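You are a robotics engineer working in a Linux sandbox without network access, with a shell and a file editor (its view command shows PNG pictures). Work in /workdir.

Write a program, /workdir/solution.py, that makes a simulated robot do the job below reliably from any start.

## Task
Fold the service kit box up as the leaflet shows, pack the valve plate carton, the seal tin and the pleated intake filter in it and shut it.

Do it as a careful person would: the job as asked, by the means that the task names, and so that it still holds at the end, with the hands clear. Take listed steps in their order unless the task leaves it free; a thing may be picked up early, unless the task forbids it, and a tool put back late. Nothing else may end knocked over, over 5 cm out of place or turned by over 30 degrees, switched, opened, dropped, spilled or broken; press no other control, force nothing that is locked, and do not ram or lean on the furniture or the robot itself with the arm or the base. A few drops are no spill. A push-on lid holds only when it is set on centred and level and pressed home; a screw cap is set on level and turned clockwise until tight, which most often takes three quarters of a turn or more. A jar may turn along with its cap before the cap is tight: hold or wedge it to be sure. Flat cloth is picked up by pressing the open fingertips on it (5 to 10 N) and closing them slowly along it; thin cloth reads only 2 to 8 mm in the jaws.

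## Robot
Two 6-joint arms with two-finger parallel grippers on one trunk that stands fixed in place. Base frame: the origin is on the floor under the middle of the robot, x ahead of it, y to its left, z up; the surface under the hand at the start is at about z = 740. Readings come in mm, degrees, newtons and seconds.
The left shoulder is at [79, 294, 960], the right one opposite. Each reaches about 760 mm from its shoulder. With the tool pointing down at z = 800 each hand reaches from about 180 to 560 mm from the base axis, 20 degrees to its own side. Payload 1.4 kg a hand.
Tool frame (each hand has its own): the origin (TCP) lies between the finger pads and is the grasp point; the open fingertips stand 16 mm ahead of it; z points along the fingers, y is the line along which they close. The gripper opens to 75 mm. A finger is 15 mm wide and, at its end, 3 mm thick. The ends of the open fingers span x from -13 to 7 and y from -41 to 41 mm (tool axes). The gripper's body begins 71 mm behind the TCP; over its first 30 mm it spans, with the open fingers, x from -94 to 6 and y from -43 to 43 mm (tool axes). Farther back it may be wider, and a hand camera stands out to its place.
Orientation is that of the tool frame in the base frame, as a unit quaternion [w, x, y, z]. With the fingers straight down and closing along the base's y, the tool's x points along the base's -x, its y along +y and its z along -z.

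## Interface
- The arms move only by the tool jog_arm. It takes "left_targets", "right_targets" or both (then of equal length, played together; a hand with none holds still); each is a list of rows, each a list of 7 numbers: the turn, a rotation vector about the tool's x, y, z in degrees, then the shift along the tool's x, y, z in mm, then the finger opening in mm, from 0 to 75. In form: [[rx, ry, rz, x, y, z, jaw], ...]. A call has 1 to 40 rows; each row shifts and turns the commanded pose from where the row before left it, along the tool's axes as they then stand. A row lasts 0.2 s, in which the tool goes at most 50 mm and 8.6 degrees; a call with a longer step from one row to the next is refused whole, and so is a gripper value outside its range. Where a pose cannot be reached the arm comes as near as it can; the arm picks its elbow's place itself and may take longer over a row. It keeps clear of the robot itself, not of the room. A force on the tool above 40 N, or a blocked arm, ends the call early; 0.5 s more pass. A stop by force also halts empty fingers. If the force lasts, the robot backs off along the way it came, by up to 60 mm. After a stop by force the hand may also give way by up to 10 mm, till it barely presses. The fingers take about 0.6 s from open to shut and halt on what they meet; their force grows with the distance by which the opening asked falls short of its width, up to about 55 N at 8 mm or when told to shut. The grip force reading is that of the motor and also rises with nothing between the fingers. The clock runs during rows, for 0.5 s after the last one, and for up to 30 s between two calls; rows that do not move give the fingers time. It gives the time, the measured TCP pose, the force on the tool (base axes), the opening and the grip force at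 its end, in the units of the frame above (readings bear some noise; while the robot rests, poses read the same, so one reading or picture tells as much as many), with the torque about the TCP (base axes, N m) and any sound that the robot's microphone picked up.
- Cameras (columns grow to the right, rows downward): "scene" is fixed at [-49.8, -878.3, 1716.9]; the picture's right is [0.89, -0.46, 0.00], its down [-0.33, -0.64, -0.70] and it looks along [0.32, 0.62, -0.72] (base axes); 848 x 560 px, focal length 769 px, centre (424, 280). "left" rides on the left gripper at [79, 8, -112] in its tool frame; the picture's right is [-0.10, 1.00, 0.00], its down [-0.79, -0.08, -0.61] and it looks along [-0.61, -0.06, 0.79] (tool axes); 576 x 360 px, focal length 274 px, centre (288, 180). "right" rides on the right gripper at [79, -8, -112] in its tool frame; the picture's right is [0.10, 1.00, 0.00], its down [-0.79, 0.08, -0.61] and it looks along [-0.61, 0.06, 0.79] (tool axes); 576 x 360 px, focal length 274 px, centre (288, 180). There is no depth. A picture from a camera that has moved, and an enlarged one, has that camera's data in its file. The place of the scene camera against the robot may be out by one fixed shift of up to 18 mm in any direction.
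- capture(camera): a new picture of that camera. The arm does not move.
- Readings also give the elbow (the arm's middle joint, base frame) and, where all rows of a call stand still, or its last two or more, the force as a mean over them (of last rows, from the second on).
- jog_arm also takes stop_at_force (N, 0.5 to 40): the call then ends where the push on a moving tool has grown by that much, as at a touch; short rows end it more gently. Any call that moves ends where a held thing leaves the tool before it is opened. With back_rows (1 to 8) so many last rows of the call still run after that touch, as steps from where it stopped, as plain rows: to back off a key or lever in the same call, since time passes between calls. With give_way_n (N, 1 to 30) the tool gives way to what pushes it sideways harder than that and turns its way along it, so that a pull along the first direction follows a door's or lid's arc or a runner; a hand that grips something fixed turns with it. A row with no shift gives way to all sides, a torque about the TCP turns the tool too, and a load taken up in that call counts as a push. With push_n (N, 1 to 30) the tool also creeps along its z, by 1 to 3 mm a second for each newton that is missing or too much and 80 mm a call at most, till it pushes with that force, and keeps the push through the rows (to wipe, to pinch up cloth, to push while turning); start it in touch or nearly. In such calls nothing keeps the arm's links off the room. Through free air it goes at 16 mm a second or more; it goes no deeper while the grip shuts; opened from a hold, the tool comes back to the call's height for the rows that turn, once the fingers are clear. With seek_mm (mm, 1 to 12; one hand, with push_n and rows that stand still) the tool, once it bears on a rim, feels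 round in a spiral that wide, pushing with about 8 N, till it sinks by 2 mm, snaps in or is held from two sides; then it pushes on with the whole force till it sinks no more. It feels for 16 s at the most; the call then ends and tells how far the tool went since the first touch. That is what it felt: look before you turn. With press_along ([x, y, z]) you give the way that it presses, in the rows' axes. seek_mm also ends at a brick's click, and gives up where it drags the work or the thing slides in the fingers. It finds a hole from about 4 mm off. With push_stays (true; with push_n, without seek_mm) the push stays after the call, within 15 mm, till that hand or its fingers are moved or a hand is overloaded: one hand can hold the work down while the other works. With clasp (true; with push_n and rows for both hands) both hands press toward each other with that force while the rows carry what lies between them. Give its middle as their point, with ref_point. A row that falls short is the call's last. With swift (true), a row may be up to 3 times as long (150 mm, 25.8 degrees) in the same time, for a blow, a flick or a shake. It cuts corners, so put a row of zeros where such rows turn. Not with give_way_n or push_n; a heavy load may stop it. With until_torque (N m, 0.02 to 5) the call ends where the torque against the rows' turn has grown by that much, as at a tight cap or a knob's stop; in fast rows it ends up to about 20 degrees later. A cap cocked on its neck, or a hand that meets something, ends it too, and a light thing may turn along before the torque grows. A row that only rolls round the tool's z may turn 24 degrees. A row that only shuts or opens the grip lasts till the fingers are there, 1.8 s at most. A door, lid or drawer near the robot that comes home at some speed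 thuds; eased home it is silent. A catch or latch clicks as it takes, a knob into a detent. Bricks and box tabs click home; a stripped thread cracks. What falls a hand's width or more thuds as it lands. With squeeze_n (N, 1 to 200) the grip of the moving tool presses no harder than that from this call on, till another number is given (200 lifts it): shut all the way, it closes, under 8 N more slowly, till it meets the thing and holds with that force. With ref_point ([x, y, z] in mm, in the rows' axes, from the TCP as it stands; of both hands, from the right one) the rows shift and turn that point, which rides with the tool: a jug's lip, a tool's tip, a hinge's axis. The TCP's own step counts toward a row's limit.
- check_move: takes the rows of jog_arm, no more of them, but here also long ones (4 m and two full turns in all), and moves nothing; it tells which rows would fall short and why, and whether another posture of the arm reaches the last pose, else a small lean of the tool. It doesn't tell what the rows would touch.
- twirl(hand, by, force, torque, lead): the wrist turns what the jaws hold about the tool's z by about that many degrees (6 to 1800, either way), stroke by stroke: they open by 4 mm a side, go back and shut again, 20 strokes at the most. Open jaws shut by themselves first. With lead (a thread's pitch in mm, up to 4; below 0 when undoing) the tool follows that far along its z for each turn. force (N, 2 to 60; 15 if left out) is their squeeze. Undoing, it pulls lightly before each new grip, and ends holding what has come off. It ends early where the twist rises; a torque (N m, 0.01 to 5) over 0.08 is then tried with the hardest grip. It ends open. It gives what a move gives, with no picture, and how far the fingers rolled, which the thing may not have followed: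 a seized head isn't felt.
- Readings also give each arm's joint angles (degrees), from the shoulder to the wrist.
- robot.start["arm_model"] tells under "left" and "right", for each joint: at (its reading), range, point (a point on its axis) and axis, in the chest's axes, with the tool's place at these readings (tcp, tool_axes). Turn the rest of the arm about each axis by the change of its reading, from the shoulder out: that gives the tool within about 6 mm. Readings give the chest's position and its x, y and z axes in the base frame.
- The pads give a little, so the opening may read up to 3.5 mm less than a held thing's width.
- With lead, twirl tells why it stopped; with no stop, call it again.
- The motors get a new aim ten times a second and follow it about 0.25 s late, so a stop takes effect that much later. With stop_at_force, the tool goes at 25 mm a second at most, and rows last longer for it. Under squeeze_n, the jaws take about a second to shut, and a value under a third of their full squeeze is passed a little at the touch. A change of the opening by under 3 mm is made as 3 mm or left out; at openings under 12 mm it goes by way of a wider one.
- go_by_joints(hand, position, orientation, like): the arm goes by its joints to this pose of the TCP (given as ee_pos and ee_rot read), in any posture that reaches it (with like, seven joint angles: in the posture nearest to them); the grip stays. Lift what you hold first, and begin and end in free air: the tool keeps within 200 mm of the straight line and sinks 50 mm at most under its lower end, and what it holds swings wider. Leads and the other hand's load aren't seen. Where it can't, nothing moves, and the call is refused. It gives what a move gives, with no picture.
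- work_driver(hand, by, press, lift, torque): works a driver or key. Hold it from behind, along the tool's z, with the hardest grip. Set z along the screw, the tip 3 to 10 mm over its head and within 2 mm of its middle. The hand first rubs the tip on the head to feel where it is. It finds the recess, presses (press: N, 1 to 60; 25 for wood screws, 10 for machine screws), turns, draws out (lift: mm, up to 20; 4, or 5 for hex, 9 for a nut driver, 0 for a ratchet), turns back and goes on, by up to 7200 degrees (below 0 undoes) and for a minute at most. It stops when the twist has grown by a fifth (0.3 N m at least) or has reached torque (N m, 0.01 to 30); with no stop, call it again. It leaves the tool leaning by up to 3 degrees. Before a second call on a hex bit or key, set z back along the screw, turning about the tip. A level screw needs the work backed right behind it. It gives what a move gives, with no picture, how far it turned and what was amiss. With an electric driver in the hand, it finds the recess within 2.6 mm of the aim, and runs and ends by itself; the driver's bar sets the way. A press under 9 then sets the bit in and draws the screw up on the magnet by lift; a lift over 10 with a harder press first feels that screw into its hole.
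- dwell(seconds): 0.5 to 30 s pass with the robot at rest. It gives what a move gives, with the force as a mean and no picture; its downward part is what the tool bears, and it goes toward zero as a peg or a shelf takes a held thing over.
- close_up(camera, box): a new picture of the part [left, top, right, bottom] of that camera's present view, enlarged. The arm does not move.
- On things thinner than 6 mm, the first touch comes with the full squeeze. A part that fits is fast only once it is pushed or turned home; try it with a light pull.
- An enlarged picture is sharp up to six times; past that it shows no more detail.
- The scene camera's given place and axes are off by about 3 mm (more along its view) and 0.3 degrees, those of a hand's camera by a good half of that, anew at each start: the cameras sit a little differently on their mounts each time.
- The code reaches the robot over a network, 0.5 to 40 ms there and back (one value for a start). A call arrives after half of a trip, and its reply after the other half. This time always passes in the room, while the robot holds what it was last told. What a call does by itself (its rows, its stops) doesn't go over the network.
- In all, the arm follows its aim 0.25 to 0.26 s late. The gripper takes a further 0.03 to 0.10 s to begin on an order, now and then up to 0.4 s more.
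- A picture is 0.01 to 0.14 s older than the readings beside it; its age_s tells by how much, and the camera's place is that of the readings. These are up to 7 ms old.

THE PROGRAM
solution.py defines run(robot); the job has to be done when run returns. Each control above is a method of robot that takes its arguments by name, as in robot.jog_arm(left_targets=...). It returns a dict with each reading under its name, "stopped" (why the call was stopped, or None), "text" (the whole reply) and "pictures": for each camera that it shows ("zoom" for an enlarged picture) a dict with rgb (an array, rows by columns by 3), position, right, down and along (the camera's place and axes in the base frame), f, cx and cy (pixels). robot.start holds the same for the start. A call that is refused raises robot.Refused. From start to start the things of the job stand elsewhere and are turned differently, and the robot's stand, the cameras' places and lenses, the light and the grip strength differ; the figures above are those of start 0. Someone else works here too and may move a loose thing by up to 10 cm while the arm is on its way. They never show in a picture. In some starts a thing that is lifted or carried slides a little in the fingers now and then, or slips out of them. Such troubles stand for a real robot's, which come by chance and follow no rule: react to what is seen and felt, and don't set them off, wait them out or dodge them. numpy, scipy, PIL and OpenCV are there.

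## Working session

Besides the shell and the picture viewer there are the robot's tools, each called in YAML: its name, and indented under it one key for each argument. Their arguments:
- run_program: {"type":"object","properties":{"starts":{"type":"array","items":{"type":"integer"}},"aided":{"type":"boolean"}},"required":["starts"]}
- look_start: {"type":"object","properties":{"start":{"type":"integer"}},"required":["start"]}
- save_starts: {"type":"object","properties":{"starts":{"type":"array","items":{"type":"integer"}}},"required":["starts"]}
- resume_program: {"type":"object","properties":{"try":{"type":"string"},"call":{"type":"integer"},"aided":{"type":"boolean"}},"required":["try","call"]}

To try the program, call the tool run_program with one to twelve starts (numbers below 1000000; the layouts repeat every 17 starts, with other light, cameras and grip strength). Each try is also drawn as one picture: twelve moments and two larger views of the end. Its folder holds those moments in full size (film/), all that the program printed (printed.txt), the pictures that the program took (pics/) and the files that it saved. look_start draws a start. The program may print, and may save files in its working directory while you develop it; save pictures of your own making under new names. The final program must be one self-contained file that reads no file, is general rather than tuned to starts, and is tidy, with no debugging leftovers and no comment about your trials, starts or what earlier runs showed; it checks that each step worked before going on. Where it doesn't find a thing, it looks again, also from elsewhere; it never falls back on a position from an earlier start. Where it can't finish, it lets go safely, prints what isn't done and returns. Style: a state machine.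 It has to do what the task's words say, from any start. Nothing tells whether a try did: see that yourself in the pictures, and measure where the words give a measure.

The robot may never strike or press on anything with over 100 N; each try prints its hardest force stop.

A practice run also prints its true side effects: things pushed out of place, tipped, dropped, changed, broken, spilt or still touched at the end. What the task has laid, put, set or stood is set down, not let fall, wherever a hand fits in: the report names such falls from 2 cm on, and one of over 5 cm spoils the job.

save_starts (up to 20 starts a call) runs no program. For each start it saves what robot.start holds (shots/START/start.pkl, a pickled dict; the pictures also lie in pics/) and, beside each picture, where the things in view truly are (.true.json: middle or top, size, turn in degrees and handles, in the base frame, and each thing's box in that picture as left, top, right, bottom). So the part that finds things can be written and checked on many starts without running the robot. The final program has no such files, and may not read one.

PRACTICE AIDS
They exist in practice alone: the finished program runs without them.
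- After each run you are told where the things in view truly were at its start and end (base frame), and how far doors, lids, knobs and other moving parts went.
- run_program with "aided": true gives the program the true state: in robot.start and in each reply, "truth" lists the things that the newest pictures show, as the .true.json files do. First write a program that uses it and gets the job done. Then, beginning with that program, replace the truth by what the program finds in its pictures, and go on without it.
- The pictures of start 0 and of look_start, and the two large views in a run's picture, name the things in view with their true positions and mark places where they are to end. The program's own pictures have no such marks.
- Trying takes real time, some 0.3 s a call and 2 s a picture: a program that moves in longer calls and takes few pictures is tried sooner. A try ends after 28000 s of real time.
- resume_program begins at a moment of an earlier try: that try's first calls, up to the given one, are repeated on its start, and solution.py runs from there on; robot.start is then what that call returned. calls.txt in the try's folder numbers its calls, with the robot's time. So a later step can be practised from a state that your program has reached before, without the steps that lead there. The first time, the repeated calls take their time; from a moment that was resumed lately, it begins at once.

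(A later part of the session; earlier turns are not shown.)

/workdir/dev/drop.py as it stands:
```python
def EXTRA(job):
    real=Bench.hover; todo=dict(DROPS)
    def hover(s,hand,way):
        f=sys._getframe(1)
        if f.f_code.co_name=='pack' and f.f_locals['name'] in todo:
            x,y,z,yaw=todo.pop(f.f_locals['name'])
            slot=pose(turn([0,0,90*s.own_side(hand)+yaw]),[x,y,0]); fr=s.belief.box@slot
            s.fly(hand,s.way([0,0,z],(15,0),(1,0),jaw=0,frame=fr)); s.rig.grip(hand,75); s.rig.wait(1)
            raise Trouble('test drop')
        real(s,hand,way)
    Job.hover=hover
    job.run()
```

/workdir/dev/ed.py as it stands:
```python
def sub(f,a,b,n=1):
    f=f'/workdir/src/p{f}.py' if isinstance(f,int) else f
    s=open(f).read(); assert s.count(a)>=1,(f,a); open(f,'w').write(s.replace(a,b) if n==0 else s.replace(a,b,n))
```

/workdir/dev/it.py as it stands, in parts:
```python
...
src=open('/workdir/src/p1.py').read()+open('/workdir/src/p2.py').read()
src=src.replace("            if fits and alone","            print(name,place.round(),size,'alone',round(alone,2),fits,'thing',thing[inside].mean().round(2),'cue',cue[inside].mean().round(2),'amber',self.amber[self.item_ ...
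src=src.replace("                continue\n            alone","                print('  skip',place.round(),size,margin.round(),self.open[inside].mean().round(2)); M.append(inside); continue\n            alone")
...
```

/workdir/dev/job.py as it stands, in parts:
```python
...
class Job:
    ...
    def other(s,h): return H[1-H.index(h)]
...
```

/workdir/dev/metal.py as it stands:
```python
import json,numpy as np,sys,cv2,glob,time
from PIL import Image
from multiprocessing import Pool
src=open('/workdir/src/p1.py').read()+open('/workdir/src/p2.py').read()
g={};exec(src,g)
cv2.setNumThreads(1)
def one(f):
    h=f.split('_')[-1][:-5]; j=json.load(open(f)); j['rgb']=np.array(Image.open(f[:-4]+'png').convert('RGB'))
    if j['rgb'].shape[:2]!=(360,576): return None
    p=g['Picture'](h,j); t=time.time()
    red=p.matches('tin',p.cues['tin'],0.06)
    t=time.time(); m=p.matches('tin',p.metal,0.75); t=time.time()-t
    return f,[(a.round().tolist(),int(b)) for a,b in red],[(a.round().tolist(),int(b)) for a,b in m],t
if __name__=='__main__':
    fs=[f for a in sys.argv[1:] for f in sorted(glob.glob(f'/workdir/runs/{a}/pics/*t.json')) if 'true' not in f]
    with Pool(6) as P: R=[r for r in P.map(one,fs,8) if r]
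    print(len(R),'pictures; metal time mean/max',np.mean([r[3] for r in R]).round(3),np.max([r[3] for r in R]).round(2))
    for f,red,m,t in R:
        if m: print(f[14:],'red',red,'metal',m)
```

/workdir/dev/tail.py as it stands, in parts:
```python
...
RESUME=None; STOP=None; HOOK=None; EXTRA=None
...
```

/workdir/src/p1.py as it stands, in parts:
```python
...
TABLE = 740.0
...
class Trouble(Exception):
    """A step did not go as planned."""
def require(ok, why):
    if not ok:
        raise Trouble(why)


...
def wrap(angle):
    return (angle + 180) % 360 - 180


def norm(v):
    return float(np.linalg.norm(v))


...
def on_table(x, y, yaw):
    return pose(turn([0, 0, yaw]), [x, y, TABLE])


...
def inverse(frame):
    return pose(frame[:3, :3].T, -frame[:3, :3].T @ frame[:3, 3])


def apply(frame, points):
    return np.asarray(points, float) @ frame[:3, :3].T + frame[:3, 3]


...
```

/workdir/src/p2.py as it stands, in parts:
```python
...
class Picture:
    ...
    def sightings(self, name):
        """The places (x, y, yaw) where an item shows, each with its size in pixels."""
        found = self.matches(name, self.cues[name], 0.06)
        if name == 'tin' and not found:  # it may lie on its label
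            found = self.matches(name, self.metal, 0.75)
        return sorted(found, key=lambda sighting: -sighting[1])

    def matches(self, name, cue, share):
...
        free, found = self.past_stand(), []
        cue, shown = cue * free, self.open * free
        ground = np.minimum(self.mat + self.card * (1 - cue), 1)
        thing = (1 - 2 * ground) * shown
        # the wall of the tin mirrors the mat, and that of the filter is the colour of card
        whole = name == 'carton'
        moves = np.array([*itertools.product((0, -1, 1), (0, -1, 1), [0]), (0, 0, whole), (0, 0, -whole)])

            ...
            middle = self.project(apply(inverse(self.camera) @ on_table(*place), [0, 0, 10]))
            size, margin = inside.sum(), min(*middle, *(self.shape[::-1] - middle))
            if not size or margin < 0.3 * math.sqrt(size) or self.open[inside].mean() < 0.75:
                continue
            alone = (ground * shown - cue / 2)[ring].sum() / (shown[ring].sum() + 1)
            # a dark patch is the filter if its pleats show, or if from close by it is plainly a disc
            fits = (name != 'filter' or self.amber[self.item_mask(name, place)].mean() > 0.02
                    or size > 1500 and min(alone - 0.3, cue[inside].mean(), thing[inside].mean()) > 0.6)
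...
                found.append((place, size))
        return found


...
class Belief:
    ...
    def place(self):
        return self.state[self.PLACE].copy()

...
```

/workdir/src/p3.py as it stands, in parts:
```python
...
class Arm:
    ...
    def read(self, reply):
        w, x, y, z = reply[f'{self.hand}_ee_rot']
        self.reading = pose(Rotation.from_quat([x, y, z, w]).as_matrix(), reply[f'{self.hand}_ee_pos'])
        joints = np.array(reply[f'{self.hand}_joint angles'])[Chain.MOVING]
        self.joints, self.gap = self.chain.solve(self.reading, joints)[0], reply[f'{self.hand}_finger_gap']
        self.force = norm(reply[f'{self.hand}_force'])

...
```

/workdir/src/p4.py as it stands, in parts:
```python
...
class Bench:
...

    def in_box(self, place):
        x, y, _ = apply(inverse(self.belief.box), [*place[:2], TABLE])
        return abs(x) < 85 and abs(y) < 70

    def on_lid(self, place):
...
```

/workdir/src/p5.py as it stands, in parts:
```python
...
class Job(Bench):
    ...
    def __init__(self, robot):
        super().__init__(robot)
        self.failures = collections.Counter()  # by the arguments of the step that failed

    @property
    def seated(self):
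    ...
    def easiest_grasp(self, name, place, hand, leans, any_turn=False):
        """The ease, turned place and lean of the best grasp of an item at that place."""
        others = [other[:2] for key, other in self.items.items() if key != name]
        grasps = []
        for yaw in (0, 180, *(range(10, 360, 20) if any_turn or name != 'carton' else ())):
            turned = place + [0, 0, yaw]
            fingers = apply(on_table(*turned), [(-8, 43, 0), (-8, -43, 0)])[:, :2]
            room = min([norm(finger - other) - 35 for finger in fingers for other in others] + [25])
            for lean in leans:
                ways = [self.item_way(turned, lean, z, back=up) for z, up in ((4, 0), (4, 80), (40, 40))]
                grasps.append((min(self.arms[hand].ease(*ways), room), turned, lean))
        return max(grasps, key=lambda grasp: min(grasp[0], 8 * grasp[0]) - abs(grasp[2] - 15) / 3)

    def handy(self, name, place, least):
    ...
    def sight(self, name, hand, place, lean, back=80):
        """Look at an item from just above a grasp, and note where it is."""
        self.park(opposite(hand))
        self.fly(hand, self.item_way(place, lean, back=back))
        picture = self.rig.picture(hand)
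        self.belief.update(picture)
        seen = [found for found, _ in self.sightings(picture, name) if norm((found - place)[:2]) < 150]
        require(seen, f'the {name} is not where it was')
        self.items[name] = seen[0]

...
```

View /tmp/c.png

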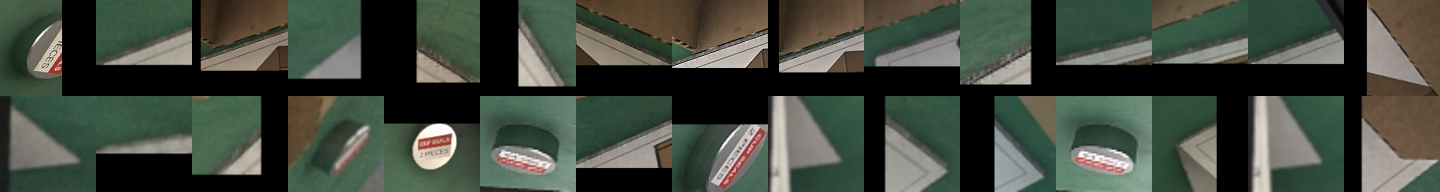

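```bash
cd /workdir && python - <<'E'
exec(open('dev/ed.py').read())
sub(2,"self.matches(name, self.cues[name], 0.06)","self.matches(name, self.cues[name])")
sub(2,"self.matches(name, self.metal, 0.75)","self.matches(name, self.metal, plain=True)")
sub(2,'''    def matches(self, name, cue, share):
        """Where an item's shape stands out from the ground, with at least that share of its cue."""''',
'''    def matches(self, name, cue, plain=False):
        """Where an item's shape stands out from the ground; a plain one has to show whole and alone."""''')
sub(2,"""            if fits and alone > 0.6 and thing[inside].mean() > 0.25 and cue[inside].mean() > share:
""","""            if plain:
                fits = min(margin / math.sqrt(size), alone, shown[ring].mean(), cue[inside].mean() + 0.15) > 0.9
            if fits and alone > 0.6 and thing[inside].mean() > 0.25 and cue[inside].mean() > 0.06:
""")
sub(2,"""            if plain:
                fits = min(margin / math.sqrt(size), alone, shown[ring].mean(), cue[inside].mean() + 0.15) > 0.9
""","""            if plain:
                in_view = margin > math.sqrt(size) and shown[ring].mean() > 0.9
                fits = in_view and alone > 0.92 and cue[inside].mean() > 0.75
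""")
sub(5,"""            room = min([norm(finger - other) - 35 for finger in fingers for other in others] + [25])
""","""            room = min(25, *(self.from_walls(finger) - 8 for finger in fingers),
                       *(norm(finger - other) - 35 for finger in fingers for other in others))
""")
sub(4,"""    def in_box(self, place):
        x, y, _ = apply(inverse(self.belief.box), [*place[:2], TABLE])
        return abs(x) < 85 and abs(y) < 70
""","""    def from_walls(self, place):
        \"\"\"How far a place lies outside the box's walls.\"\"\"
        x, y, _ = apply(inverse(self.belief.box), [*place[:2], TABLE])
        return max(abs(x) - 88, abs(y) - 73)

    def in_box(self, place):
        return self.from_walls(place) < -3
""")
E
sed -i "s/p.matches('tin',p.cues\['tin'\],0.06)/p.matches('tin',p.cues['tin'])/; s/p.matches('tin',p.metal,0.75)/p.matches('tin',p.metal,True)/; s/Pool(6)/Pool(2)/" dev/metal.py
python dev/metal.py '118_*' '119_*' '117_*' '116_*'; python dev/metal.py '120_*' | wc -l; grep -n "easiest_grasp" src/*.py
```

```text
1394 pictures; metal time mean/max 0.062 0.47
55
src/p5.py:130:    def easiest_grasp(self, name, place, hand, leans, any_turn=False):
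src/p5.py:146:        return self.easiest_grasp(name, place, hand_for(place), self.BOX_LEANS)[0] > least
src/p5.py:161:        self.sight(name, hand, *self.easiest_grasp(name, self.items[name], hand, self.LEANS, True)[1:])
src/p5.py:166:        _, place, lean = self.easiest_grasp(name, self.items[name], hand, leans)
src/p5.py:173:                _, place, lean = self.easiest_grasp(name, place, hand, leans)
src/p5.py:222:            return min(10, self.easiest_grasp(name, self.items[name], option[1], option[2:])[0])
src/p5.py:228:                ease_there, place, _ = self.easiest_grasp(name, place, hand, [lean])
```

```bash
cd /workdir && cat build.py; ls dev; grep -n "RESUME" -r dev/*.py | head; ls runs/120_start135 | head -40; grep -n "STATE\|state\|failed" runs/120_start135/log.txt | cut -c1-170 | tail -30
```

```text
#!/usr/bin/env python3
"""build.py [dev [RUN CALL]] [extra.py] -> solution.py"""
import sys
a=sys.argv[1:]; s=''.join(open(f'/workdir/src/p{i}.py').read() for i in range(1,6))
if a and a[0]=='dev':
    s+='\n\n'+open('/workdir/dev/tail.py').read()
    for x in a[1:]:
        s+=open(x).read() if x.endswith('.py') else x+'\n'
open('/workdir/solution.py','w').write(s); print(len(s.split('\n')),'lines')
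__pycache__
card.py
clr.py
core.py
cov.py
dbg.py
drop.py
dry.py
ed.py
fin.py
ft.py
ft2.py
it.py
jl.py
job.py
lay.py
lg.py
lib.py
lt.py
lv.py
metal.py
metal2.py
off.py
reg.py
rig.py
ring.py
st.sh
sv.py
t1.py
t2.py
t3.py
t4.py
t5.py
tail.py
tl.py
vt.py
dev/tail.py:3:RESUME=None; STOP=None; HOOK=None; EXTRA=None
dev/tail.py:77:    if RESUME:
dev/tail.py:79:        for f in sorted(f for r in RESUME.split(',') for f in glob.glob(f'/workdir/runs/{r}*/snaps.pkl')):
dev/tail.py:84:        snaps=best[2]; Dev.n=best[3]; d=pickle.loads(snaps[Dev.n]); Dev.scene=d['scene']; out('RESUME',best[1],Dev.n,round(best[0],2))
calls.txt
film
film.png
log.txt
looks.pkl
pics
printed.txt
snaps.pkl
solution.py
```

```bash
cd /workdir && cat dev/tail.py; cat dev/st.sh; cut -c1-150 runs/120_start135/log.txt | grep -v "^ " | tail -30; cat runs/120_start135/printed.txt | tail -20
```

```text
# ---- development tail: logs to files, snapshots, resume
import sys, pickle, glob, traceback, time
RESUME=None; STOP=None; HOOK=None; EXTRA=None
TRUE={'front':'front wall','top':'wall top','inner':'inner wall','back':'back wall','lid':'lid','flap':'lid flap','side+':'right side','side-':'left side','front ear+':'right front ear','front ear-':'left front ear','back ear+':'right back ear','back ear-':'left back ear','wing+':'right lid wing','wing-':'left lid wing'}
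LONG={'carton':'valve plate carton','tin':'seal tin','filter':'pleated intake filter'}
class Dev:
    n=0; truth={}; shown={}; job=None; log=None; snaps={}; looks={}; clock=0; states=0; troubles=[]; moves=[]
def out(*a): print(*a,file=Dev.log,flush=True)
def I(v): return ','.join(f'{x:.0f}' for x in v).replace('-0,','0,')
def brief(n): return n.replace('front ear','fe').replace('back ear','be')
def tang(): return {k:Dev.truth[n]['now'] for k,n in TRUE.items() if n in Dev.truth}
def changes():
    o=''; now={k:np.array([v]) for k,v in tang().items()}
    for k,n in {'box':'service kit box',**LONG}.items():
        t=Dev.truth.get(n)
        if t: now[k]=np.array([*t['centre'],t['yaw']%360 if k=='box' else t['tilt']])
        if abs(v-Dev.shown.get(k,0)).max()>(2.5 if len(v)>1 else 1.9): Dev.shown[k]=v; o+=f' {brief(k)}={I(v)}'
    return o
class Proxy:
    def __init__(s,robot): s.r=robot; s.start=robot.start; s.Refused=robot.Refused; s.take(robot.start)
    def take(s,r):
        for t in r.get('truth',[]): Dev.truth[t['name'].replace('service kit box ','')]=t
        Dev.clock=r.get('clock',Dev.clock)
    def __getattr__(s,name):
        def f(**k):
            r=getattr(s.r,name)(**k); Dev.n+=1; s.take(r)
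            odd=[l for l in r['text'].split('\n') if l and name in('jog_arm','dwell','go_by_joints') and not re.match(r'(left|right)(_| joints allow)|chest|clock|stops so',l)]
            if odd: out('  TEXT',Dev.n,*[re.sub(r'approached as far as the arm can|; the commanded pose is now the measured one|\(the readings.*?\)','',l) for l in odd])
            return r
        return f
def caller():
    f=sys._getframe(2); names=[]
    while f:
        if f.f_code.co_name in vars(Job) or f.f_code.co_name in('hold','park','survey'): names.append(f'{f.f_code.co_name}:{f.f_lineno}')
        f=f.f_back
    return names[0] if names else '?'
def logged(name):
    real=getattr(Rig,name)
    def f(s,first,*a,**k):
        try: return real(s,first,*a,**k)
        finally:
            B=Dev.job.belief.box; o=f' {Dev.n} {caller()}'+('' if name=='move' else ' '+name)
            for h in (first if name=='move' else [first] if name!='wait' else []):
                arm=s.arms[h]; p=apply(arm.tool(arm.joints),arm.point); o+=f' {h[0]}[{I(apply(inverse(B),p))}] e[{I((p-arm.way().spot)@B[:3,:3])}]'+(f' f[{I(arm.push@B[:3,:3])}]'+(f'F{arm.force:.0f}' if norm(arm.push)>9 else '') if arm.push.any() else '')+f' g{arm.gap:.0f}'
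                if not arm.push.any() and abs(arm.sent-arm.joints).max()>4: o+=f' lag[{I(arm.sent-arm.joints)}]'
            out(o+' |'+changes())
            if HOOK: HOOK(Dev.job,o)
    setattr(Rig,name,f)
for _n in('move','grip','wait'): logged(_n)
def _update(s,picture,wide=False,real=Belief.update):
    arm=s.arms[picture.hand]; doubted=[n for d in s.doubts.values() for n in d]; t0=time.time()
    Dev.looks[Dev.n,picture.hand]=copy.deepcopy(dict(belief={k:v for k,v in vars(s).items() if k!='arms'},arm={k:v for k,v in vars(arm).items() if k!='chain'},true=tang()))
    ok=real(s,picture,wide); r,w=picture.agreement(*s.view(picture,s.state)); t=Dev.truth.get('service kit box'); T=tang()
    o=f"  look {Dev.n} {picture.hand[0]} {'' if ok else 'FAILED '}{r.sum()}/{w.sum()}"+(f" box{I(np.r_[s.place[:2]-t['centre'][:2],wrap(s.place[2]-t['yaw'])])}" if t else f' at {I(s.place)}')
    o+=''.join(f' {brief(n)}={v:.0f}'+(f'({T[n]:.0f})' if n in T else '') for n,v in s.angles.items() if n in doubted or abs(v-T.get(n,v))>6)
    out(o+(f' {time.time()-t0:.0f}s' if time.time()-t0>2 else '')); return ok
Belief.update=_update
def zoom(job,p,half=100):
    c=Dev.scene; d=apply(job.belief.box,p)-c['position']; z=d@c['along']; u=np.array([c['cx']+c['f']*(d@c['right'])/z,c['cy']+c['f']*(d@c['down'])/z]); k=min(half*c['f']/norm(d),270)
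    x=np.clip(u[0],k*1.5,848-k*1.5); y=np.clip(u[1],k,560-k); job.rig.call('close_up',camera='scene',box=[int(b) for b in (x-k*1.5,y-k,x+k*1.5,y+k)])
def snapshot(job):
    Dev.snaps[Dev.n]=pickle.dumps(dict(job={k:({h:tuple(d) if isinstance(d,tuple) else d for h,d in v.items()} if k=='doing' else v) for k,v in vars(job).items() if k not in('rig','arms','belief','put_back')},belief={k:v for k,v in vars(job.belief).items() if k!='arms'},
        arms={h:{k:v for k,v in vars(a).items() if k!='chain'} for h,a in job.arms.items()},chains={h:vars(a.chain) for h,a in job.arms.items()},scene=Dev.scene,clicks=job.rig.clicks))
def _next(s,real=Job.next_state):
    with contextlib.suppress(Exception): snapshot(s)
    state=real(s); name=state and ' '.join(map(str,[state[0].__name__,*state[1:]])); Dev.states+=1
    out(f'== {Dev.n} t={Dev.clock:.0f} {name}'+(f' items {[(k,I(v)) for k,v in s.items.items()]}' if state and state[0].__name__ in('move_aside','pack') else ''))
    if STOP and state and STOP(s,name): return None
    return state
Job.next_state=_next
def _recover(s,real=Job.recover):
    out('TROUBLE',Dev.n,sys.exc_info()[1]); Dev.troubles.append(1); real(s)
Job.recover=_recover
def run(robot):
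    Dev.log=open('log.txt','w'); robot=Proxy(robot)
    if RESUME:
        best=None
        for f in sorted(f for r in RESUME.split(',') for f in glob.glob(f'/workdir/runs/{r}*/snaps.pkl')):
            S=pickle.load(open(f,'rb'))
            for k,v in S.items():
                A=pickle.loads(v)['arms']; e=sum(norm(A[h]['reading'][:3,3]-robot.start[h+'_ee_pos']) for h in HANDS)
                if not best or e<best[0]-1e-6: best=e,f,S,k
        snaps=best[2]; Dev.n=best[3]; d=pickle.loads(snaps[Dev.n]); Dev.scene=d['scene']; out('RESUME',best[1],Dev.n,round(best[0],2))
        job=Job.__new__(Job); job.rig=Rig.__new__(Rig); job.rig.robot=robot; job.arms=job.rig.arms={}; job.put_back=None; job.failures=collections.Counter(); d['job']['packed']=d['job']['packed'] or {}; job.rig.clicks=d.get('clicks',0); d['job'].pop('seated',0)
        for h in HANDS:
            a=job.arms[h]=Arm.__new__(Arm); a.lost=False; a.force=0; vars(a).update(d['arms'][h]); a.chain=Chain.__new__(Chain); vars(a.chain).update(d['chains'][h])
        job.belief=Belief(job.arms); vars(job.belief).update(d['belief']); vars(job).update(d['job']); Dev.snaps={k:v for k,v in snaps.items() if k<=Dev.n}
    else:
        job=Job(robot); Dev.scene={k:v for k,v in robot.start['pictures']['scene'].items() if k!='rgb'}
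    Dev.job=job
    if hasattr(type(robot.r),'bind'): robot.r.bind(job)
    try:
        if EXTRA: EXTRA(job)
        else: job.run()
    except Exception: traceback.print_exc(file=sys.stdout); traceback.print_exc(file=Dev.log)
    try: snapshot(job); pickle.dump(Dev.snaps,open('snaps.pkl','wb')); pickle.dump(Dev.looks,open('looks.pkl','wb'))
    except Exception as e: print('dev:',e)
    out('END',Dev.n,Dev.clock,{brief(k):round(v) for k,v in tang().items()}); print('end: calls',Dev.n,'clock',Dev.clock,'states',Dev.states)
#!/bin/bash
# st.sh RUN_START pattern [nth]: the log of the nth state matching pattern
awk -v p="$2" -v n="${3:-1}" '/^== /{on=0; if($0~p && ++k==n) on=1} on' /workdir/runs/$1*/log.txt | cut -c1-${W:-150}
RESUME /workdir/runs/118_start135/snaps.pkl 449 0.55
== 449 t=746 pack carton items [('carton', '545,-422,67'), ('tin', '526,222,0'), ('filter', '605,154,0')]
TROUBLE 463 test drop
== 486 t=811 drag side- right
TROUBLE 491 the box is not to be seen
== 511 t=853 drag side+ left
TROUBLE 516 the box is not to be seen
== 536 t=893 move_aside carton items [('carton', '404,-208,119'), ('tin', '527,228,0'), ('filter', '607,151,0')]
== 555 t=932 tip
TROUBLE 559 the box is not to be seen
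== 567 t=949 pack carton items [('carton', '490,-399,0'), ('tin', '527,222,0'), ('filter', '610,151,0')]
== 590 t=984 pack tin items [('tin', '527,222,0'), ('filter', '610,151,0')]
TROUBLE 605 test drop
== 635 t=1060 survey
== 658 t=1103 survey
== 681 t=1145 survey
== 704 t=1187 survey
== 727 t=1230 survey
== 750 t=1272 survey
== 773 t=1315 survey
== 796 t=1358 survey
END 798 1365.5 {'front': 89, 'top': 83, 'inner': 96, 'back': 26, 'lid': -1, 'flap': 62, 'side+': 89, 'side-': 89, 'fe+': 90, 'fe-': 90, 'be+': 89, 'be
pack carton failed: test drop
drag side- right failed: the box is not to be seen
drag side+ left failed: the box is not to be seen
tip failed: the box is not to be seen
pack tin failed: test drop
Not done: no success with survey - the box is not shut; not packed: tin, filter
end: calls 798 clock 1365.5 states 15
```

```bash
cd /workdir && W=200 dev/st.sh 120_start135 'pack carton' 1 | tail -22; python build.py dev "RESUME='120_start135'" "STOP=lambda j,name: len(Dev.troubles)>4 or name=='shut'" "DROPS={'filter':(-20,-100,70,0)}" dev/drop.py
```

```text
 465 set_down:1384 r[-163,398,18] e[-3,1,6] g0 |
 466 set_down:1385 r[-158,396,2] e[2,0,-0] f[0,0,-3] g0 |
 467 withdraw:1291 r[-151,394,2] e[9,-3,0] g20 |
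 468 park:1058 r[91,364,172] e[-3,3,2] g75 |
 469 survey:1117 l[152,-250,251] e[1,-3,1] g75 r[136,215,252] e[1,2,2] g75 |
 472 survey:1117 l[45,-252,248] e[0,-2,-2] g75 r[30,210,247] e[0,1,-3] g75 |
  look 474 l FAILED 10/202 box4,10,0 top=90(83)
  look 474 r FAILED 11/420 box4,10,0 top=90(83)
  look 474 l FAILED 1/128 box4,10,0 top=90(83)
  look 474 r FAILED 3/252 box4,10,0 top=90(83)
 475 survey:1117 l[103,-178,248] e[0,0,-2] g75 r[90,141,251] e[-2,0,1] g75 |
  look 477 l FAILED 0/72 box4,10,0 top=90(83)
  look 477 r FAILED 2/234 box4,10,0 top=90(83)
 478 survey:1117 l[80,-347,248] e[1,2,-2] g75 r[56,309,251] e[-1,-1,1] g75 |
  look 480 l FAILED 4/127 box4,10,0 top=90(83)
  look 480 r FAILED 0/193 box4,10,0 top=90(83)
 481 survey:1117 l[11,-432,250] e[0,0,-0] g75 r[-16,388,251] e[0,0,1] g75 |
  look 483 l FAILED 0/0 box4,10,0 top=90(83)
  look 483 r FAILED 0/0 box4,10,0 top=90(83)
 484 survey:1117 l[13,-430,247] e[1,2,-3] g75 r[-17,388,248] e[0,0,-2] g75 |
  look 486 l FAILED 4/112 box4,10,0 top=90(83)
  look 486 r 323/19 box7,4,0 front=60(89) top=30(83) inner=30(96) back=4(28) side-=83(89)
2046 lines
```

resume_program:
  try: "120_start135"
  call: 605
  aided: true

```text
start 135: the program ran to its end; ended at 1032 s after 22 calls; force stops 0; side effects: kit seals was dropped, not set down; seal tin was let fall 7 cm into its place; picture: runs/121_start135/film.png
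truly, at the start (base frame, mm): service kit box middle [459.0, -34.0, 741.0], turned -178.0 degrees; valve plate carton middle [540.0, -422.0, 749.0], turned 66.0 degrees; service kit box inside top [459.0, -36.0, 743.0], turned -178.0 degrees; seal tin middle [525.0, 221.0, 750.0], turned 13.0 degrees; pleated intake filter middle [608.0, 147.0, 751.0], turned 64.0 degrees; service kit box right back ear middle [353.0, -134.0, 741.0], turned to 0.0 degrees (shut 90.0, open 0.0); service kit box right side middle [348.0, -39.0, 741.0], turned to 0.0 degrees (shut 90.0, open 0.0); service kit box right lid wing middle [367.0, -227.0, 741.0], turned to 0.0 degrees (shut 90.0, open 0.0); service kit box back wall middle [463.0, -130.0, 741.0], turned to -0.0 degrees (shut 90.0, open 0.0); service kit box lid middle [467.0, -220.0, 741.0], turned to -0.0 degrees (shut 90.0, open 0.0); service kit box right front ear middle [344.0, 58.0, 741.0], turned to -0.0 degrees (shut 90.0, open 0.0); service kit box lid flap middle [471.0, -306.0, 741.0], turned to 0.0 degrees (shut 90.0, open 0.0); service kit box front wall middle [455.0, 62.0, 741.0], turned to -0.0 degrees (shut 90.0, open 0.0); service kit box wall top middle [454.0, 89.0, 741.0], turned to -0.0 degrees (shut 90.0, open 0.0); service kit box left back ear middle [573.0, -124.0, 741.0], turned to 0.0 degrees (shut 90.0, open 0.0); service kit box left lid wing middle [567.0, -219.0, 741.0], turned to 0.0 degrees (shut 90.0, open 0.0)
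truly, at the end (base frame, mm): service kit box middle [380.0, -40.0, 741.0], turned -175.0 degrees; valve plate carton middle [346.0, -51.0, 752.0], turned -86.0 degrees; service kit box inside top [380.0, -42.0, 743.0], turned -175.0 degrees; seal tin middle [393.0, 86.0, 750.0], turned 82.0 degrees; pleated intake filter middle [608.0, 147.0, 751.0], turned 64.0 degrees; service kit box right back ear middle [326.0, -114.0, 766.0], turned to 88.9 degrees (shut 90.0, open 0.0); service kit box right side middle [293.0, -48.0, 766.0], turned to 89.0 degrees (shut 90.0, open 0.0); service kit box back wall middle [388.0, -133.0, 752.0], turned to 26.4 degrees (shut 90.0, open 0.0); service kit box left back ear middle [446.0, -104.0, 766.0], turned to 88.5 degrees (shut 90.0, open 0.0); service kit box wall top middle [374.0, 28.0, 790.0], turned to 83.1 degrees (shut 90.0, open 0.0); service kit box inner wall middle [374.0, 24.0, 767.0], turned to 95.9 degrees (shut 90.0, open 0.0); service kit box front wall middle [374.0, 31.0, 766.0], turned to 89.4 degrees (shut 90.0, open 0.0); service kit box right lid wing middle [316.0, -216.0, 809.0], turned to 99.7 degrees (shut 90.0, open 0.0); service kit box left side middle [467.0, -33.0, 766.0], turned to 89.2 degrees (shut 90.0, open 0.0); service kit box lid middle [395.0, -214.0, 792.0], turned to -0.9 degrees (shut 90.0, open 0.0); service kit box left lid wing middle [475.0, -202.0, 809.0], turned to 94.1 degrees (shut 90.0, open 0.0)
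truly, parts that move: service kit box right back ear turns from 90 (shut) to 0 (open) degrees: 0 at the start, 0 to 89 on the way, 88.9 at the end; service kit box right side turns from 90 (shut) to 0 (open) degrees: 0 at the start, 0 to 89 on the way, 89 at the end; service kit box right lid wing turns from 90 (shut) to 0 (open) degrees: 0 at the start, 0 to 99.8 on the way, 99.7 at the end; service kit box back wall turns from 90 (shut) to 0 (open) degrees: -0 at the start, -0 to 29 on the way, 26.4 at the end; service kit box lid turns from 90 (shut) to 0 (open) degrees: -0 at the start, -0.9 to -0 on the way, -0.9 at the end; service kit box right front ear turns from 90 (shut) to 0 (open) degrees: -0 at the start, -0 to -0 on the way, -0 at the end; service kit box lid flap turns from 90 (shut) to 0 (open) degrees: 0 at the start, 0 to 63.4 on the way, 62.4 at the end; service kit box front wall turns from 90 (shut) to 0 (open) degrees: -0 at the start, -0 to 89.4 on the way, 89.4 at the end
curl failed: left hand out of reach, approached as far as the arm can: row 4 (row 4: joint 4 at its end (1 is at the shoulder); short by 3.0 mm and 1.0 degrees)
curl failed: left hand out of reach, approached as far as the arm can: row 1 (row 1: joint 6 at its end (1 is at the shoulder); short by 10.0 mm and 8.0 degrees)
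curl failed: left hand out of reach, approached as far as the arm can: row 1 (row 1: joint 6 at its end (1 is at the shoulder); short by 9.0 mm and 8.0 degrees)
curl failed: left hand out of reach, approached as far as the arm can: row 1 (row 1: joint 6 at its end (1 is at the shoulder); short by 11.0 mm and 8.0 degrees)
curl failed: left hand out of reach, approached as far as the arm can: row 1 (row 1: joint 6 at its end (1 is at the shoulder); short by 11.0 mm and 8.0 degrees)
end: calls 216 clock 1032.2 states 6
```

```bash
cd /workdir && head -2 runs/121_start135/log.txt | cut -c1-150; python - <<'E'
s=open('/workdir/dev/tail.py').read()
s=s.replace("if not best or e<best[0]-1e-6: best=e,f,S,k","if (not best or e<best[0]-1e-6) and AT in (None,k): best=e,f,S,k").replace("RESUME=None;","AT=None; RESUME=None;")
open('/workdir/dev/tail.py','w').write(s)
E
python build.py dev "RESUME='120_start135'" "AT=635" "STOP=lambda j,name: len(Dev.troubles)>4" "DROPS={'filter':(-20,-100,70,0)}" dev/drop.py
```

```text
RESUME /workdir/runs/120_start135/snaps.pkl 194 77.74
== 194 t=1012 curl
2047 lines
```

resume_program:
  try: "120_start135"
  call: 635
  aided: true

```text
start 135: the program ran to its end; ended at 1233 s after 108 calls; force stops 0; side effects: kit filter was dropped, not set down; pleated intake filter was let fall 6 cm into its place; picture: runs/122_start135/film.png
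truly, at the start (base frame, mm): service kit box middle [459.0, -34.0, 741.0], turned -178.0 degrees; valve plate carton middle [540.0, -422.0, 749.0], turned 66.0 degrees; service kit box inside top [459.0, -36.0, 743.0], turned -178.0 degrees; seal tin middle [525.0, 221.0, 750.0], turned 13.0 degrees; pleated intake filter middle [608.0, 147.0, 751.0], turned 64.0 degrees; service kit box right back ear middle [353.0, -134.0, 741.0], turned to 0.0 degrees (shut 90.0, open 0.0); service kit box right side middle [348.0, -39.0, 741.0], turned to 0.0 degrees (shut 90.0, open 0.0); service kit box right lid wing middle [367.0, -227.0, 741.0], turned to 0.0 degrees (shut 90.0, open 0.0); service kit box back wall middle [463.0, -130.0, 741.0], turned to -0.0 degrees (shut 90.0, open 0.0); service kit box lid middle [467.0, -220.0, 741.0], turned to -0.0 degrees (shut 90.0, open 0.0); service kit box right front ear middle [344.0, 58.0, 741.0], turned to -0.0 degrees (shut 90.0, open 0.0); service kit box lid flap middle [471.0, -306.0, 741.0], turned to 0.0 degrees (shut 90.0, open 0.0); service kit box front wall middle [455.0, 62.0, 741.0], turned to -0.0 degrees (shut 90.0, open 0.0); service kit box wall top middle [454.0, 89.0, 741.0], turned to -0.0 degrees (shut 90.0, open 0.0); service kit box left back ear middle [573.0, -124.0, 741.0], turned to 0.0 degrees (shut 90.0, open 0.0); service kit box left lid wing middle [567.0, -219.0, 741.0], turned to 0.0 degrees (shut 90.0, open 0.0)
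truly, at the end (base frame, mm): service kit box middle [380.0, -40.0, 741.0], turned -175.0 degrees; valve plate carton middle [346.0, -51.0, 752.0], turned -86.0 degrees; service kit box inside top [380.0, -42.0, 743.0], turned -175.0 degrees; seal tin middle [420.0, -73.0, 753.0], turned 87.0 degrees; pleated intake filter middle [392.0, 59.0, 751.0], turned -16.0 degrees; service kit box lid flap middle [401.0, -275.0, 840.0], turned to 62.4 degrees (shut 90.0, open 0.0); service kit box right lid wing middle [316.0, -216.0, 809.0], turned to 99.7 degrees (shut 90.0, open 0.0); service kit box lid middle [395.0, -214.0, 792.0], turned to -0.9 degrees (shut 90.0, open 0.0); service kit box left lid wing middle [475.0, -202.0, 809.0], turned to 94.1 degrees (shut 90.0, open 0.0); service kit box right back ear middle [326.0, -114.0, 766.0], turned to 88.9 degrees (shut 90.0, open 0.0); service kit box back wall middle [388.0, -133.0, 752.0], turned to 26.4 degrees (shut 90.0, open 0.0); service kit box left back ear middle [446.0, -104.0, 766.0], turned to 88.5 degrees (shut 90.0, open 0.0); service kit box right side middle [293.0, -48.0, 766.0], turned to 89.0 degrees (shut 90.0, open 0.0); service kit box wall top middle [374.0, 28.0, 790.0], turned to 83.1 degrees (shut 90.0, open 0.0); service kit box front wall middle [374.0, 31.0, 766.0], turned to 89.4 degrees (shut 90.0, open 0.0); service kit box inner wall middle [374.0, 24.0, 767.0], turned to 95.9 degrees (shut 90.0, open 0.0)
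truly, parts that move: service kit box right back ear turns from 90 (shut) to 0 (open) degrees: 0 at the start, 0 to 88.9 on the way, 88.9 at the end; service kit box right side turns from 90 (shut) to 0 (open) degrees: 0 at the start, 0 to 89 on the way, 89 at the end; service kit box right lid wing turns from 90 (shut) to 0 (open) degrees: 0 at the start, 0 to 99.7 on the way, 99.7 at the end; service kit box back wall turns from 90 (shut) to 0 (open) degrees: -0 at the start, -0 to 26.4 on the way, 26.4 at the end; service kit box lid turns from 90 (shut) to 0 (open) degrees: -0 at the start, -0.9 to -0 on the way, -0.9 at the end; service kit box right front ear turns from 90 (shut) to 0 (open) degrees: -0 at the start, -0 to 89.6 on the way, 89.6 at the end; service kit box lid flap turns from 90 (shut) to 0 (open) degrees: 0 at the start, 0 to 62.4 on the way, 62.4 at the end; service kit box front wall turns from 90 (shut) to 0 (open) degrees: -0 at the start, -0 to 89.4 on the way, 89.4 at the end
pack filter failed: test drop
pack filter failed: the filter is not where it was
pack filter failed: the filter is not where it was
pack filter failed: the filter is not where it was
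pack filter failed: the filter is not where it was
end: calls 743 clock 1232.7 states 8
```

```bash
cd /workdir && grep -v "survey:\|park:" runs/122_start135/log.txt | cut -c1-170 | sed -n 1,75p; ls runs/122_start135/pics | grep png | tr '\n' ' '
```

```text
RESUME /workdir/runs/120_start135/snaps.pkl 635 0.47
== 635 t=1060 survey
  look 642 l 238/0 box4,1,0
  look 642 r 343/5 box4,1,0
  look 642 l 126/0 box4,2,0
  look 642 r 194/2 box5,1,0
== 642 t=1067 pack tin items [('tin', '396,88,0'), ('filter', '609,150,0')]
 644 sight:1354 l[-24,-148,81] e[0,1,0] g75 |
  look 645 l 103/0 box4,0,0
 646 sight:1354 l[-23,-138,46] e[2,2,-1] g75 |
  look 647 l 58/0 box4,0,0
 648 pick:1381 l[-23,-134,35] e[1,2,0] g75 |
 650 pick:1383 l[-24,-130,6] e[-1,-2,2] g75 |
 651 pick:1384 grip l[-24,-130,4] e[-1,-2,0] g51 |
 652 pick:1388 l[-29,-136,64] e[-5,3,1] g51 | tin=396,90,809,179
 653 hover:1085 l[-34,27,74] e[2,0,-1] g51 | tin=415,-71,817,179
  look 654 l 66/3 box5,0,0
 655 set_down:1399 l[-35,28,63] e[1,1,1] g51 | tin=417,-73,807,180
 657 set_down:1401 l[-35,27,18] e[1,0,3] g51 | tin=418,-71,762,180
 658 set_down:1402 l[-34,25,8] e[2,-2,3] f[0,0,-3] g51 | tin=417,-70,753,180
 659 set_down:1406 l[-37,28,13] e[-3,3,5] g51 | tin=420,-72,757,180
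 660 set_down:1407 grip l[-37,30,14] e[-3,4,6] g62 | tin=420,-73,753,180
 661 set_down:1408 l[-38,28,67] e[-2,1,-8] g62 |
 662 set_down:1409 l[-36,26,83] e[0,-2,-8] g75 |
  look 663 l 88/0 box5,0,0
== 663 t=1101 pack filter items [('filter', '609,150,0')]
 664 sight:1354 l[-203,-176,66] e[2,-4,-10] g75 |
  look 665 l FAILED 0/0 box5,0,0
 666 sight:1354 l[-225,-169,47] e[1,2,2] g75 | filter=567,215,751,0
  look 667 l FAILED 0/0 box5,0,0
 668 sight:1354 l[-200,-237,42] e[0,-3,-6] g75 | filter=560,227,751,0
  look 669 l FAILED 0/0 box5,0,0
 670 sight:1354 l[-187,-250,43] e[3,2,-5] g75 |
  look 671 l FAILED 0/0 box5,0,0
 672 pick:1381 l[-194,-253,38] e[-1,1,4] g75 |
 676 pick:1383 l[-198,-253,2] e[4,0,-2] g75 |
 677 pick:1384 grip l[-198,-253,2] e[4,0,-2] g42 |
 678 pick:1388 l[-198,-253,69] e[-8,1,6] g42 | filter=560,226,818,3
 679 hover:2042 l[-17,-102,67] e[3,-2,-3] g42 | filter=392,59,815,0
 680 hover:2042 grip l[-17,-102,66] e[3,-2,-4] g75 | filter=392,59,751,0
 681 hover:2042 wait |
TROUBLE 681 test drop
 682 set_down:1399 l[-197,-255,21] e[5,-1,-4] g0 |
 686 set_down:1401 l[-198,-254,11] e[3,-1,-1] g0 |
 687 set_down:1402 l[-196,-255,-1] e[6,-1,-3] f[0,0,-3] g0 |
 688 withdraw:1307 l[-196,-247,0] e[6,7,-2] g20 |
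  look 695 l 222/7 box5,2,0 top=90(83)
  look 695 r 340/12 box4,1,0 top=90(83)
  look 695 l 105/5 box4,2,0 top=90(83)
  look 695 r 196/8 box5,1,0 top=90(83)
== 695 t=1150 pack filter items [('filter', '397,61,0')]
 697 sight:1354 l[-11,-76,79] e[0,1,-2] g75 |
  look 698 l 87/7 box4,1,-0
TROUBLE 698 the filter is not where it was
 699 withdraw:1307 l[-13,-77,78] e[-1,2,-1] g75 |
  look 706 l 222/6 box5,2,0 top=90(83)
  look 706 r 326/12 box4,1,0 top=90(83)
  look 706 l 106/4 box5,2,0 top=90(83)
  look 706 r 197/10 box5,1,0 top=90(83)
== 706 t=1168 pack filter items [('filter', '396,61,0')]
 708 sight:1354 l[-13,-78,83] e[-3,-1,2] g75 |
  look 709 l 92/8 box5,1,-0
TROUBLE 709 the filter is not where it was
 710 withdraw:1307 l[-14,-79,83] e[-4,0,2] g75 |
  look 717 l 214/6 box5,2,0 top=90(83)
  look 717 r 339/11 box4,1,0 top=90(83) wing+=94(100)
  look 717 l 106/5 box5,2,0 top=90(83) wing+=93(100)
  look 717 r 191/11 box5,1,0 top=90(83) wing+=93(100)
== 717 t=1186 pack filter items [('filter', '396,61,0')]
 719 sight:1354 l[-13,-73,85] e[-2,4,4] g75 |
  look 720 l 93/9 box5,1,-0 wing+=93(100)
TROUBLE 720 the filter is not where it was
 721 withdraw:1307 l[-15,-75,83] e[-4,4,3] g75 |
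  look 728 l 214/6 box5,2,0 top=90(83) wing+=93(100)
  look 728 r 334/12 box4,1,0 top=90(83) wing+=92(100)
694_right.png 698_left.png 699_right.png 701_left.png 702_right.png 705_left.png 707_left.png 714_left.png 723_left.png 725_left.png 727_left.png 729_left.png 731_left.png 752_left.png 753_right.png 755_left.png 756_right.png 759_left.png 763_left.png 764_right.png 766_left.png 767_right.png 770_left.png 775_left.png 776_right.png 778_left.png 779_right.png 782_left.png 786_left.png 787_right.png 789_left.png 790_right.png 793_left.png 797_left.png 798_right.png 800_left.png 801_right.png 
```

```bash
cd /workdir && sed -i 's/if fits and alone"/if plain:"/; s/M.append(inside)\\n            if fits and alone"/M.append(inside)\\n            if plain:"/' dev/it.py; grep -n "if plain" dev/it.py | cut -c1-80; python dev/it.py 122_start135:759_left:filter 122_start135:770_left:filter 122_start135:756_right:filter 122_start135:755_left:filter
```

```text
4:src=src.replace("            if plain:","            print(name,place.round(),
/workdir/runs/122_start135/pics/759_left.json
filter [392.  69.   0.] 2284 alone 0.98 True thing -0.17 cue 0.4 amber 0.118
/workdir/runs/122_start135/pics/770_left.json
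filter [392.  66.   0.] 2433 alone 0.98 True thing -0.12 cue 0.42 amber 0.123
/workdir/runs/122_start135/pics/756_right.json
filter [351. -74.   0.] 1507 alone 0.38 False thing 1.0 cue 0.23 amber 0.0
filter [349. -47.   0.] 1554 alone 0.22 False thing 0.99 cue 0.23 amber 0.0
filter [352. -75.   0.] 1531 alone 0.41 False thing 0.99 cue 0.22 amber 0.0
filter [392.  52.   0.] 1144 alone 0.98 True thing -0.39 cue 0.28 amber 0.172
filter [ 479. -122.    0.] 722 alone 0.94 True thing -0.78 cue 0.09 amber 0.038
filter [485.  14.   0.] 664 alone 0.96 True thing -0.84 cue 0.05 amber 0.029
/workdir/runs/122_start135/pics/755_left.json
filter [339. -42.   0.] 1566 alone 0.28 False thing 1.0 cue 0.19 amber 0.0
filter [383.  60.   0.] 1215 alone 0.96 True thing 0.59 cue 0.78 amber 0.226
filter [338. -39.   0.] 1554 alone 0.29 False thing 1.0 cue 0.2 amber 0.0
filter [ 481. -143.    0.] 608 alone 0.97 False thing -0.74 cue 0.1 amber 0.019
filter [554. 530.   0.] 606 alone 0.0 False thing 1.0 cue 0.0 amber 0.0
```

View /tmp/c.png

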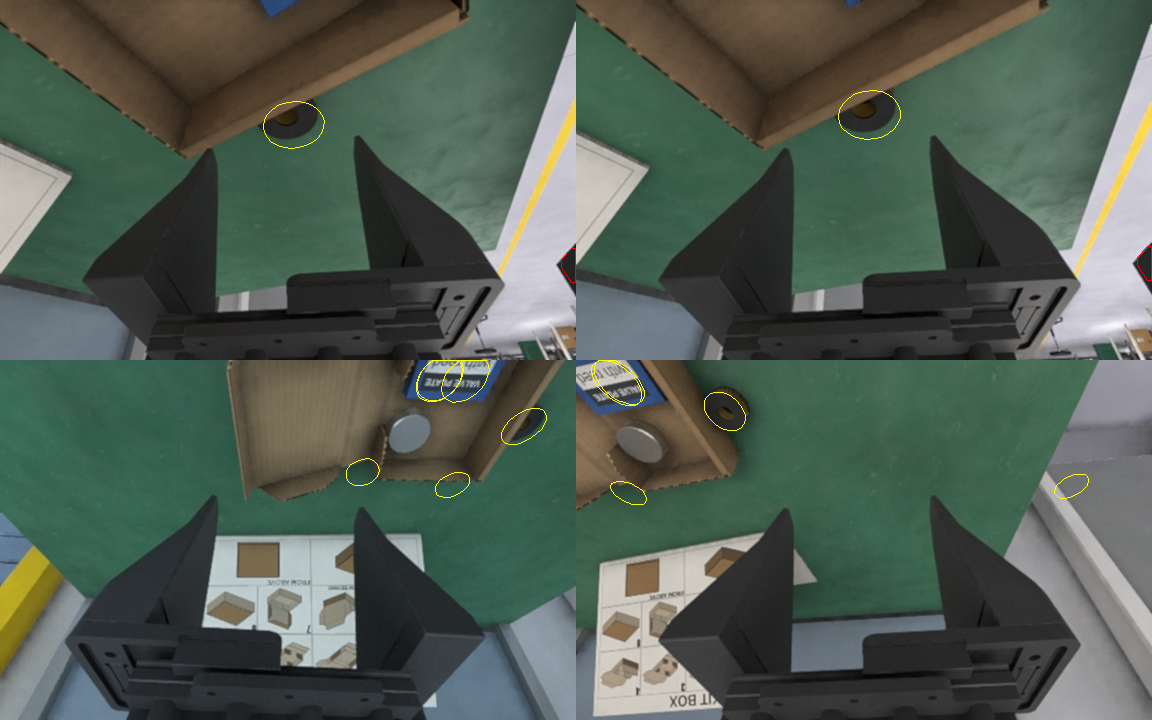

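```bash
cd /workdir && python - <<'E'
exec(open('dev/ed.py').read())
sub(5,"""        self.failures = collections.Counter()  # by the arguments of the step that failed
""","""        self.failures = collections.Counter()  # by the arguments of the step that failed
        self.blind = []  # the turned places where a close look did not find an item
""")
sub(5,"""        others = [other[:2] for key, other in self.items.items() if key != name]
        grasps = []
""","""        def merit(grasp):
            ease, turned, lean = grasp
            tried = sum(norm([*(turned - other)[:2], wrap(turned[2] - other[2])]) < 45 for other in self.blind)
            return min(ease, 8 * ease) - abs(lean - 15) / 3 - 12 * tried

        others = [other[:2] for key, other in self.items.items() if key != name]
        grasps = []
""")
sub(5,"""            fingers = apply(on_table(*turned), [(-8, 43, 0), (-8, -43, 0)])[:, :2]
            room = min(25, *(self.from_walls(finger) - 8 for finger in fingers),
""","""            view, *fingers = apply(on_table(*turned), [(45, 0, 0), (-8, 43, 0), (-8, -43, 0)])[:, :2]
            room = min(25, *(self.from_walls(spot) - 8 for spot in (view, *fingers)),
""")
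sub(5,"""        return max(grasps, key=lambda grasp: min(grasp[0], 8 * grasp[0]) - abs(grasp[2] - 15) / 3)
""","""        return max(grasps, key=merit)
""")
sub(5,"""        require(seen, f'the {name} is not where it was')
""","""        if not seen:
            self.blind.append(place)
            raise Trouble(f'the {name} is not where it was')
""")
sub(5,"""            tried = sum(norm([*(turned - other)[:2], wrap(turned[2] - other[2])]) < 45 for other in self.blind)
""","""            tried = sum(norm([x, y, wrap(yaw)]) < 45 for x, y, yaw in (turned - old for old in self.blind))
""")
sub('/workdir/dev/tail.py',"job.put_back=None;","job.put_back=None; job.blind=[];")
E
sed -n '/def easiest_grasp/,/def inspect/p' src/p5.py; awk 'length>108{print FILENAME": "FNR}' src/*.py; python build.py dev "RESUME='122_start135'" "AT=695" "STOP=lambda j,name: len(Dev.troubles)>3"; grep -c . runs/122_start135/calls.txt; sed -n '690,700p' runs/122_start135/calls.txt | cut -c1-120
```

```text
    def easiest_grasp(self, name, place, hand, leans, any_turn=False):
        """The ease, turned place and lean of the best grasp of an item at that place."""
        def merit(grasp):
            ease, turned, lean = grasp
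            tried = sum(norm([x, y, wrap(yaw)]) < 45 for x, y, yaw in (turned - old for old in self.blind))
            return min(ease, 8 * ease) - abs(lean - 15) / 3 - 12 * tried

        others = [other[:2] for key, other in self.items.items() if key != name]
        grasps = []
        for yaw in (0, 180, *(range(10, 360, 20) if any_turn or name != 'carton' else ())):
            turned = place + [0, 0, yaw]
            view, *fingers = apply(on_table(*turned), [(45, 0, 0), (-8, 43, 0), (-8, -43, 0)])[:, :2]
            room = min(25, *(self.from_walls(spot) - 8 for spot in (view, *fingers)),
                       *(norm(finger - other) - 35 for finger in fingers for other in others))
            for lean in leans:
                ways = [self.item_way(turned, lean, z, back=up) for z, up in ((4, 0), (4, 80), (40, 40))]
                grasps.append((min(self.arms[hand].ease(*ways), room), turned, lean))
        return max(grasps, key=merit)

    def handy(self, name, place, least):
        """Whether an item there can be taken in a grasp that also fits into the box."""
        return self.easiest_grasp(name, place, hand_for(place), self.BOX_LEANS)[0] > least

    def sight(self, name, hand, place, lean, back=80):
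        """Look at an item from just above a grasp, and note where it is."""
        self.park(opposite(hand))
        self.fly(hand, self.item_way(place, lean, back=back))
        picture = self.rig.picture(hand)
        self.belief.update(picture)
        seen = [found for found, _ in self.sightings(picture, name) if norm((found - place)[:2]) < 150]
        if not seen:
            self.blind.append(place)
            raise Trouble(f'the {name} is not where it was')
        self.items[name] = seen[0]

    def inspect(self, name):
2042 lines
743
690 1148.6 s jog_arm
691 1148.6 s capture
692 1148.6 s capture
693 1150.2 s jog_arm
694 1150.2 s capture
695 1150.2 s capture
696 1156.0 s jog_arm
697 1159.6 s jog_arm
698 1159.6 s capture
699 1160.8 s jog_arm
700 1164.8 s jog_arm
```

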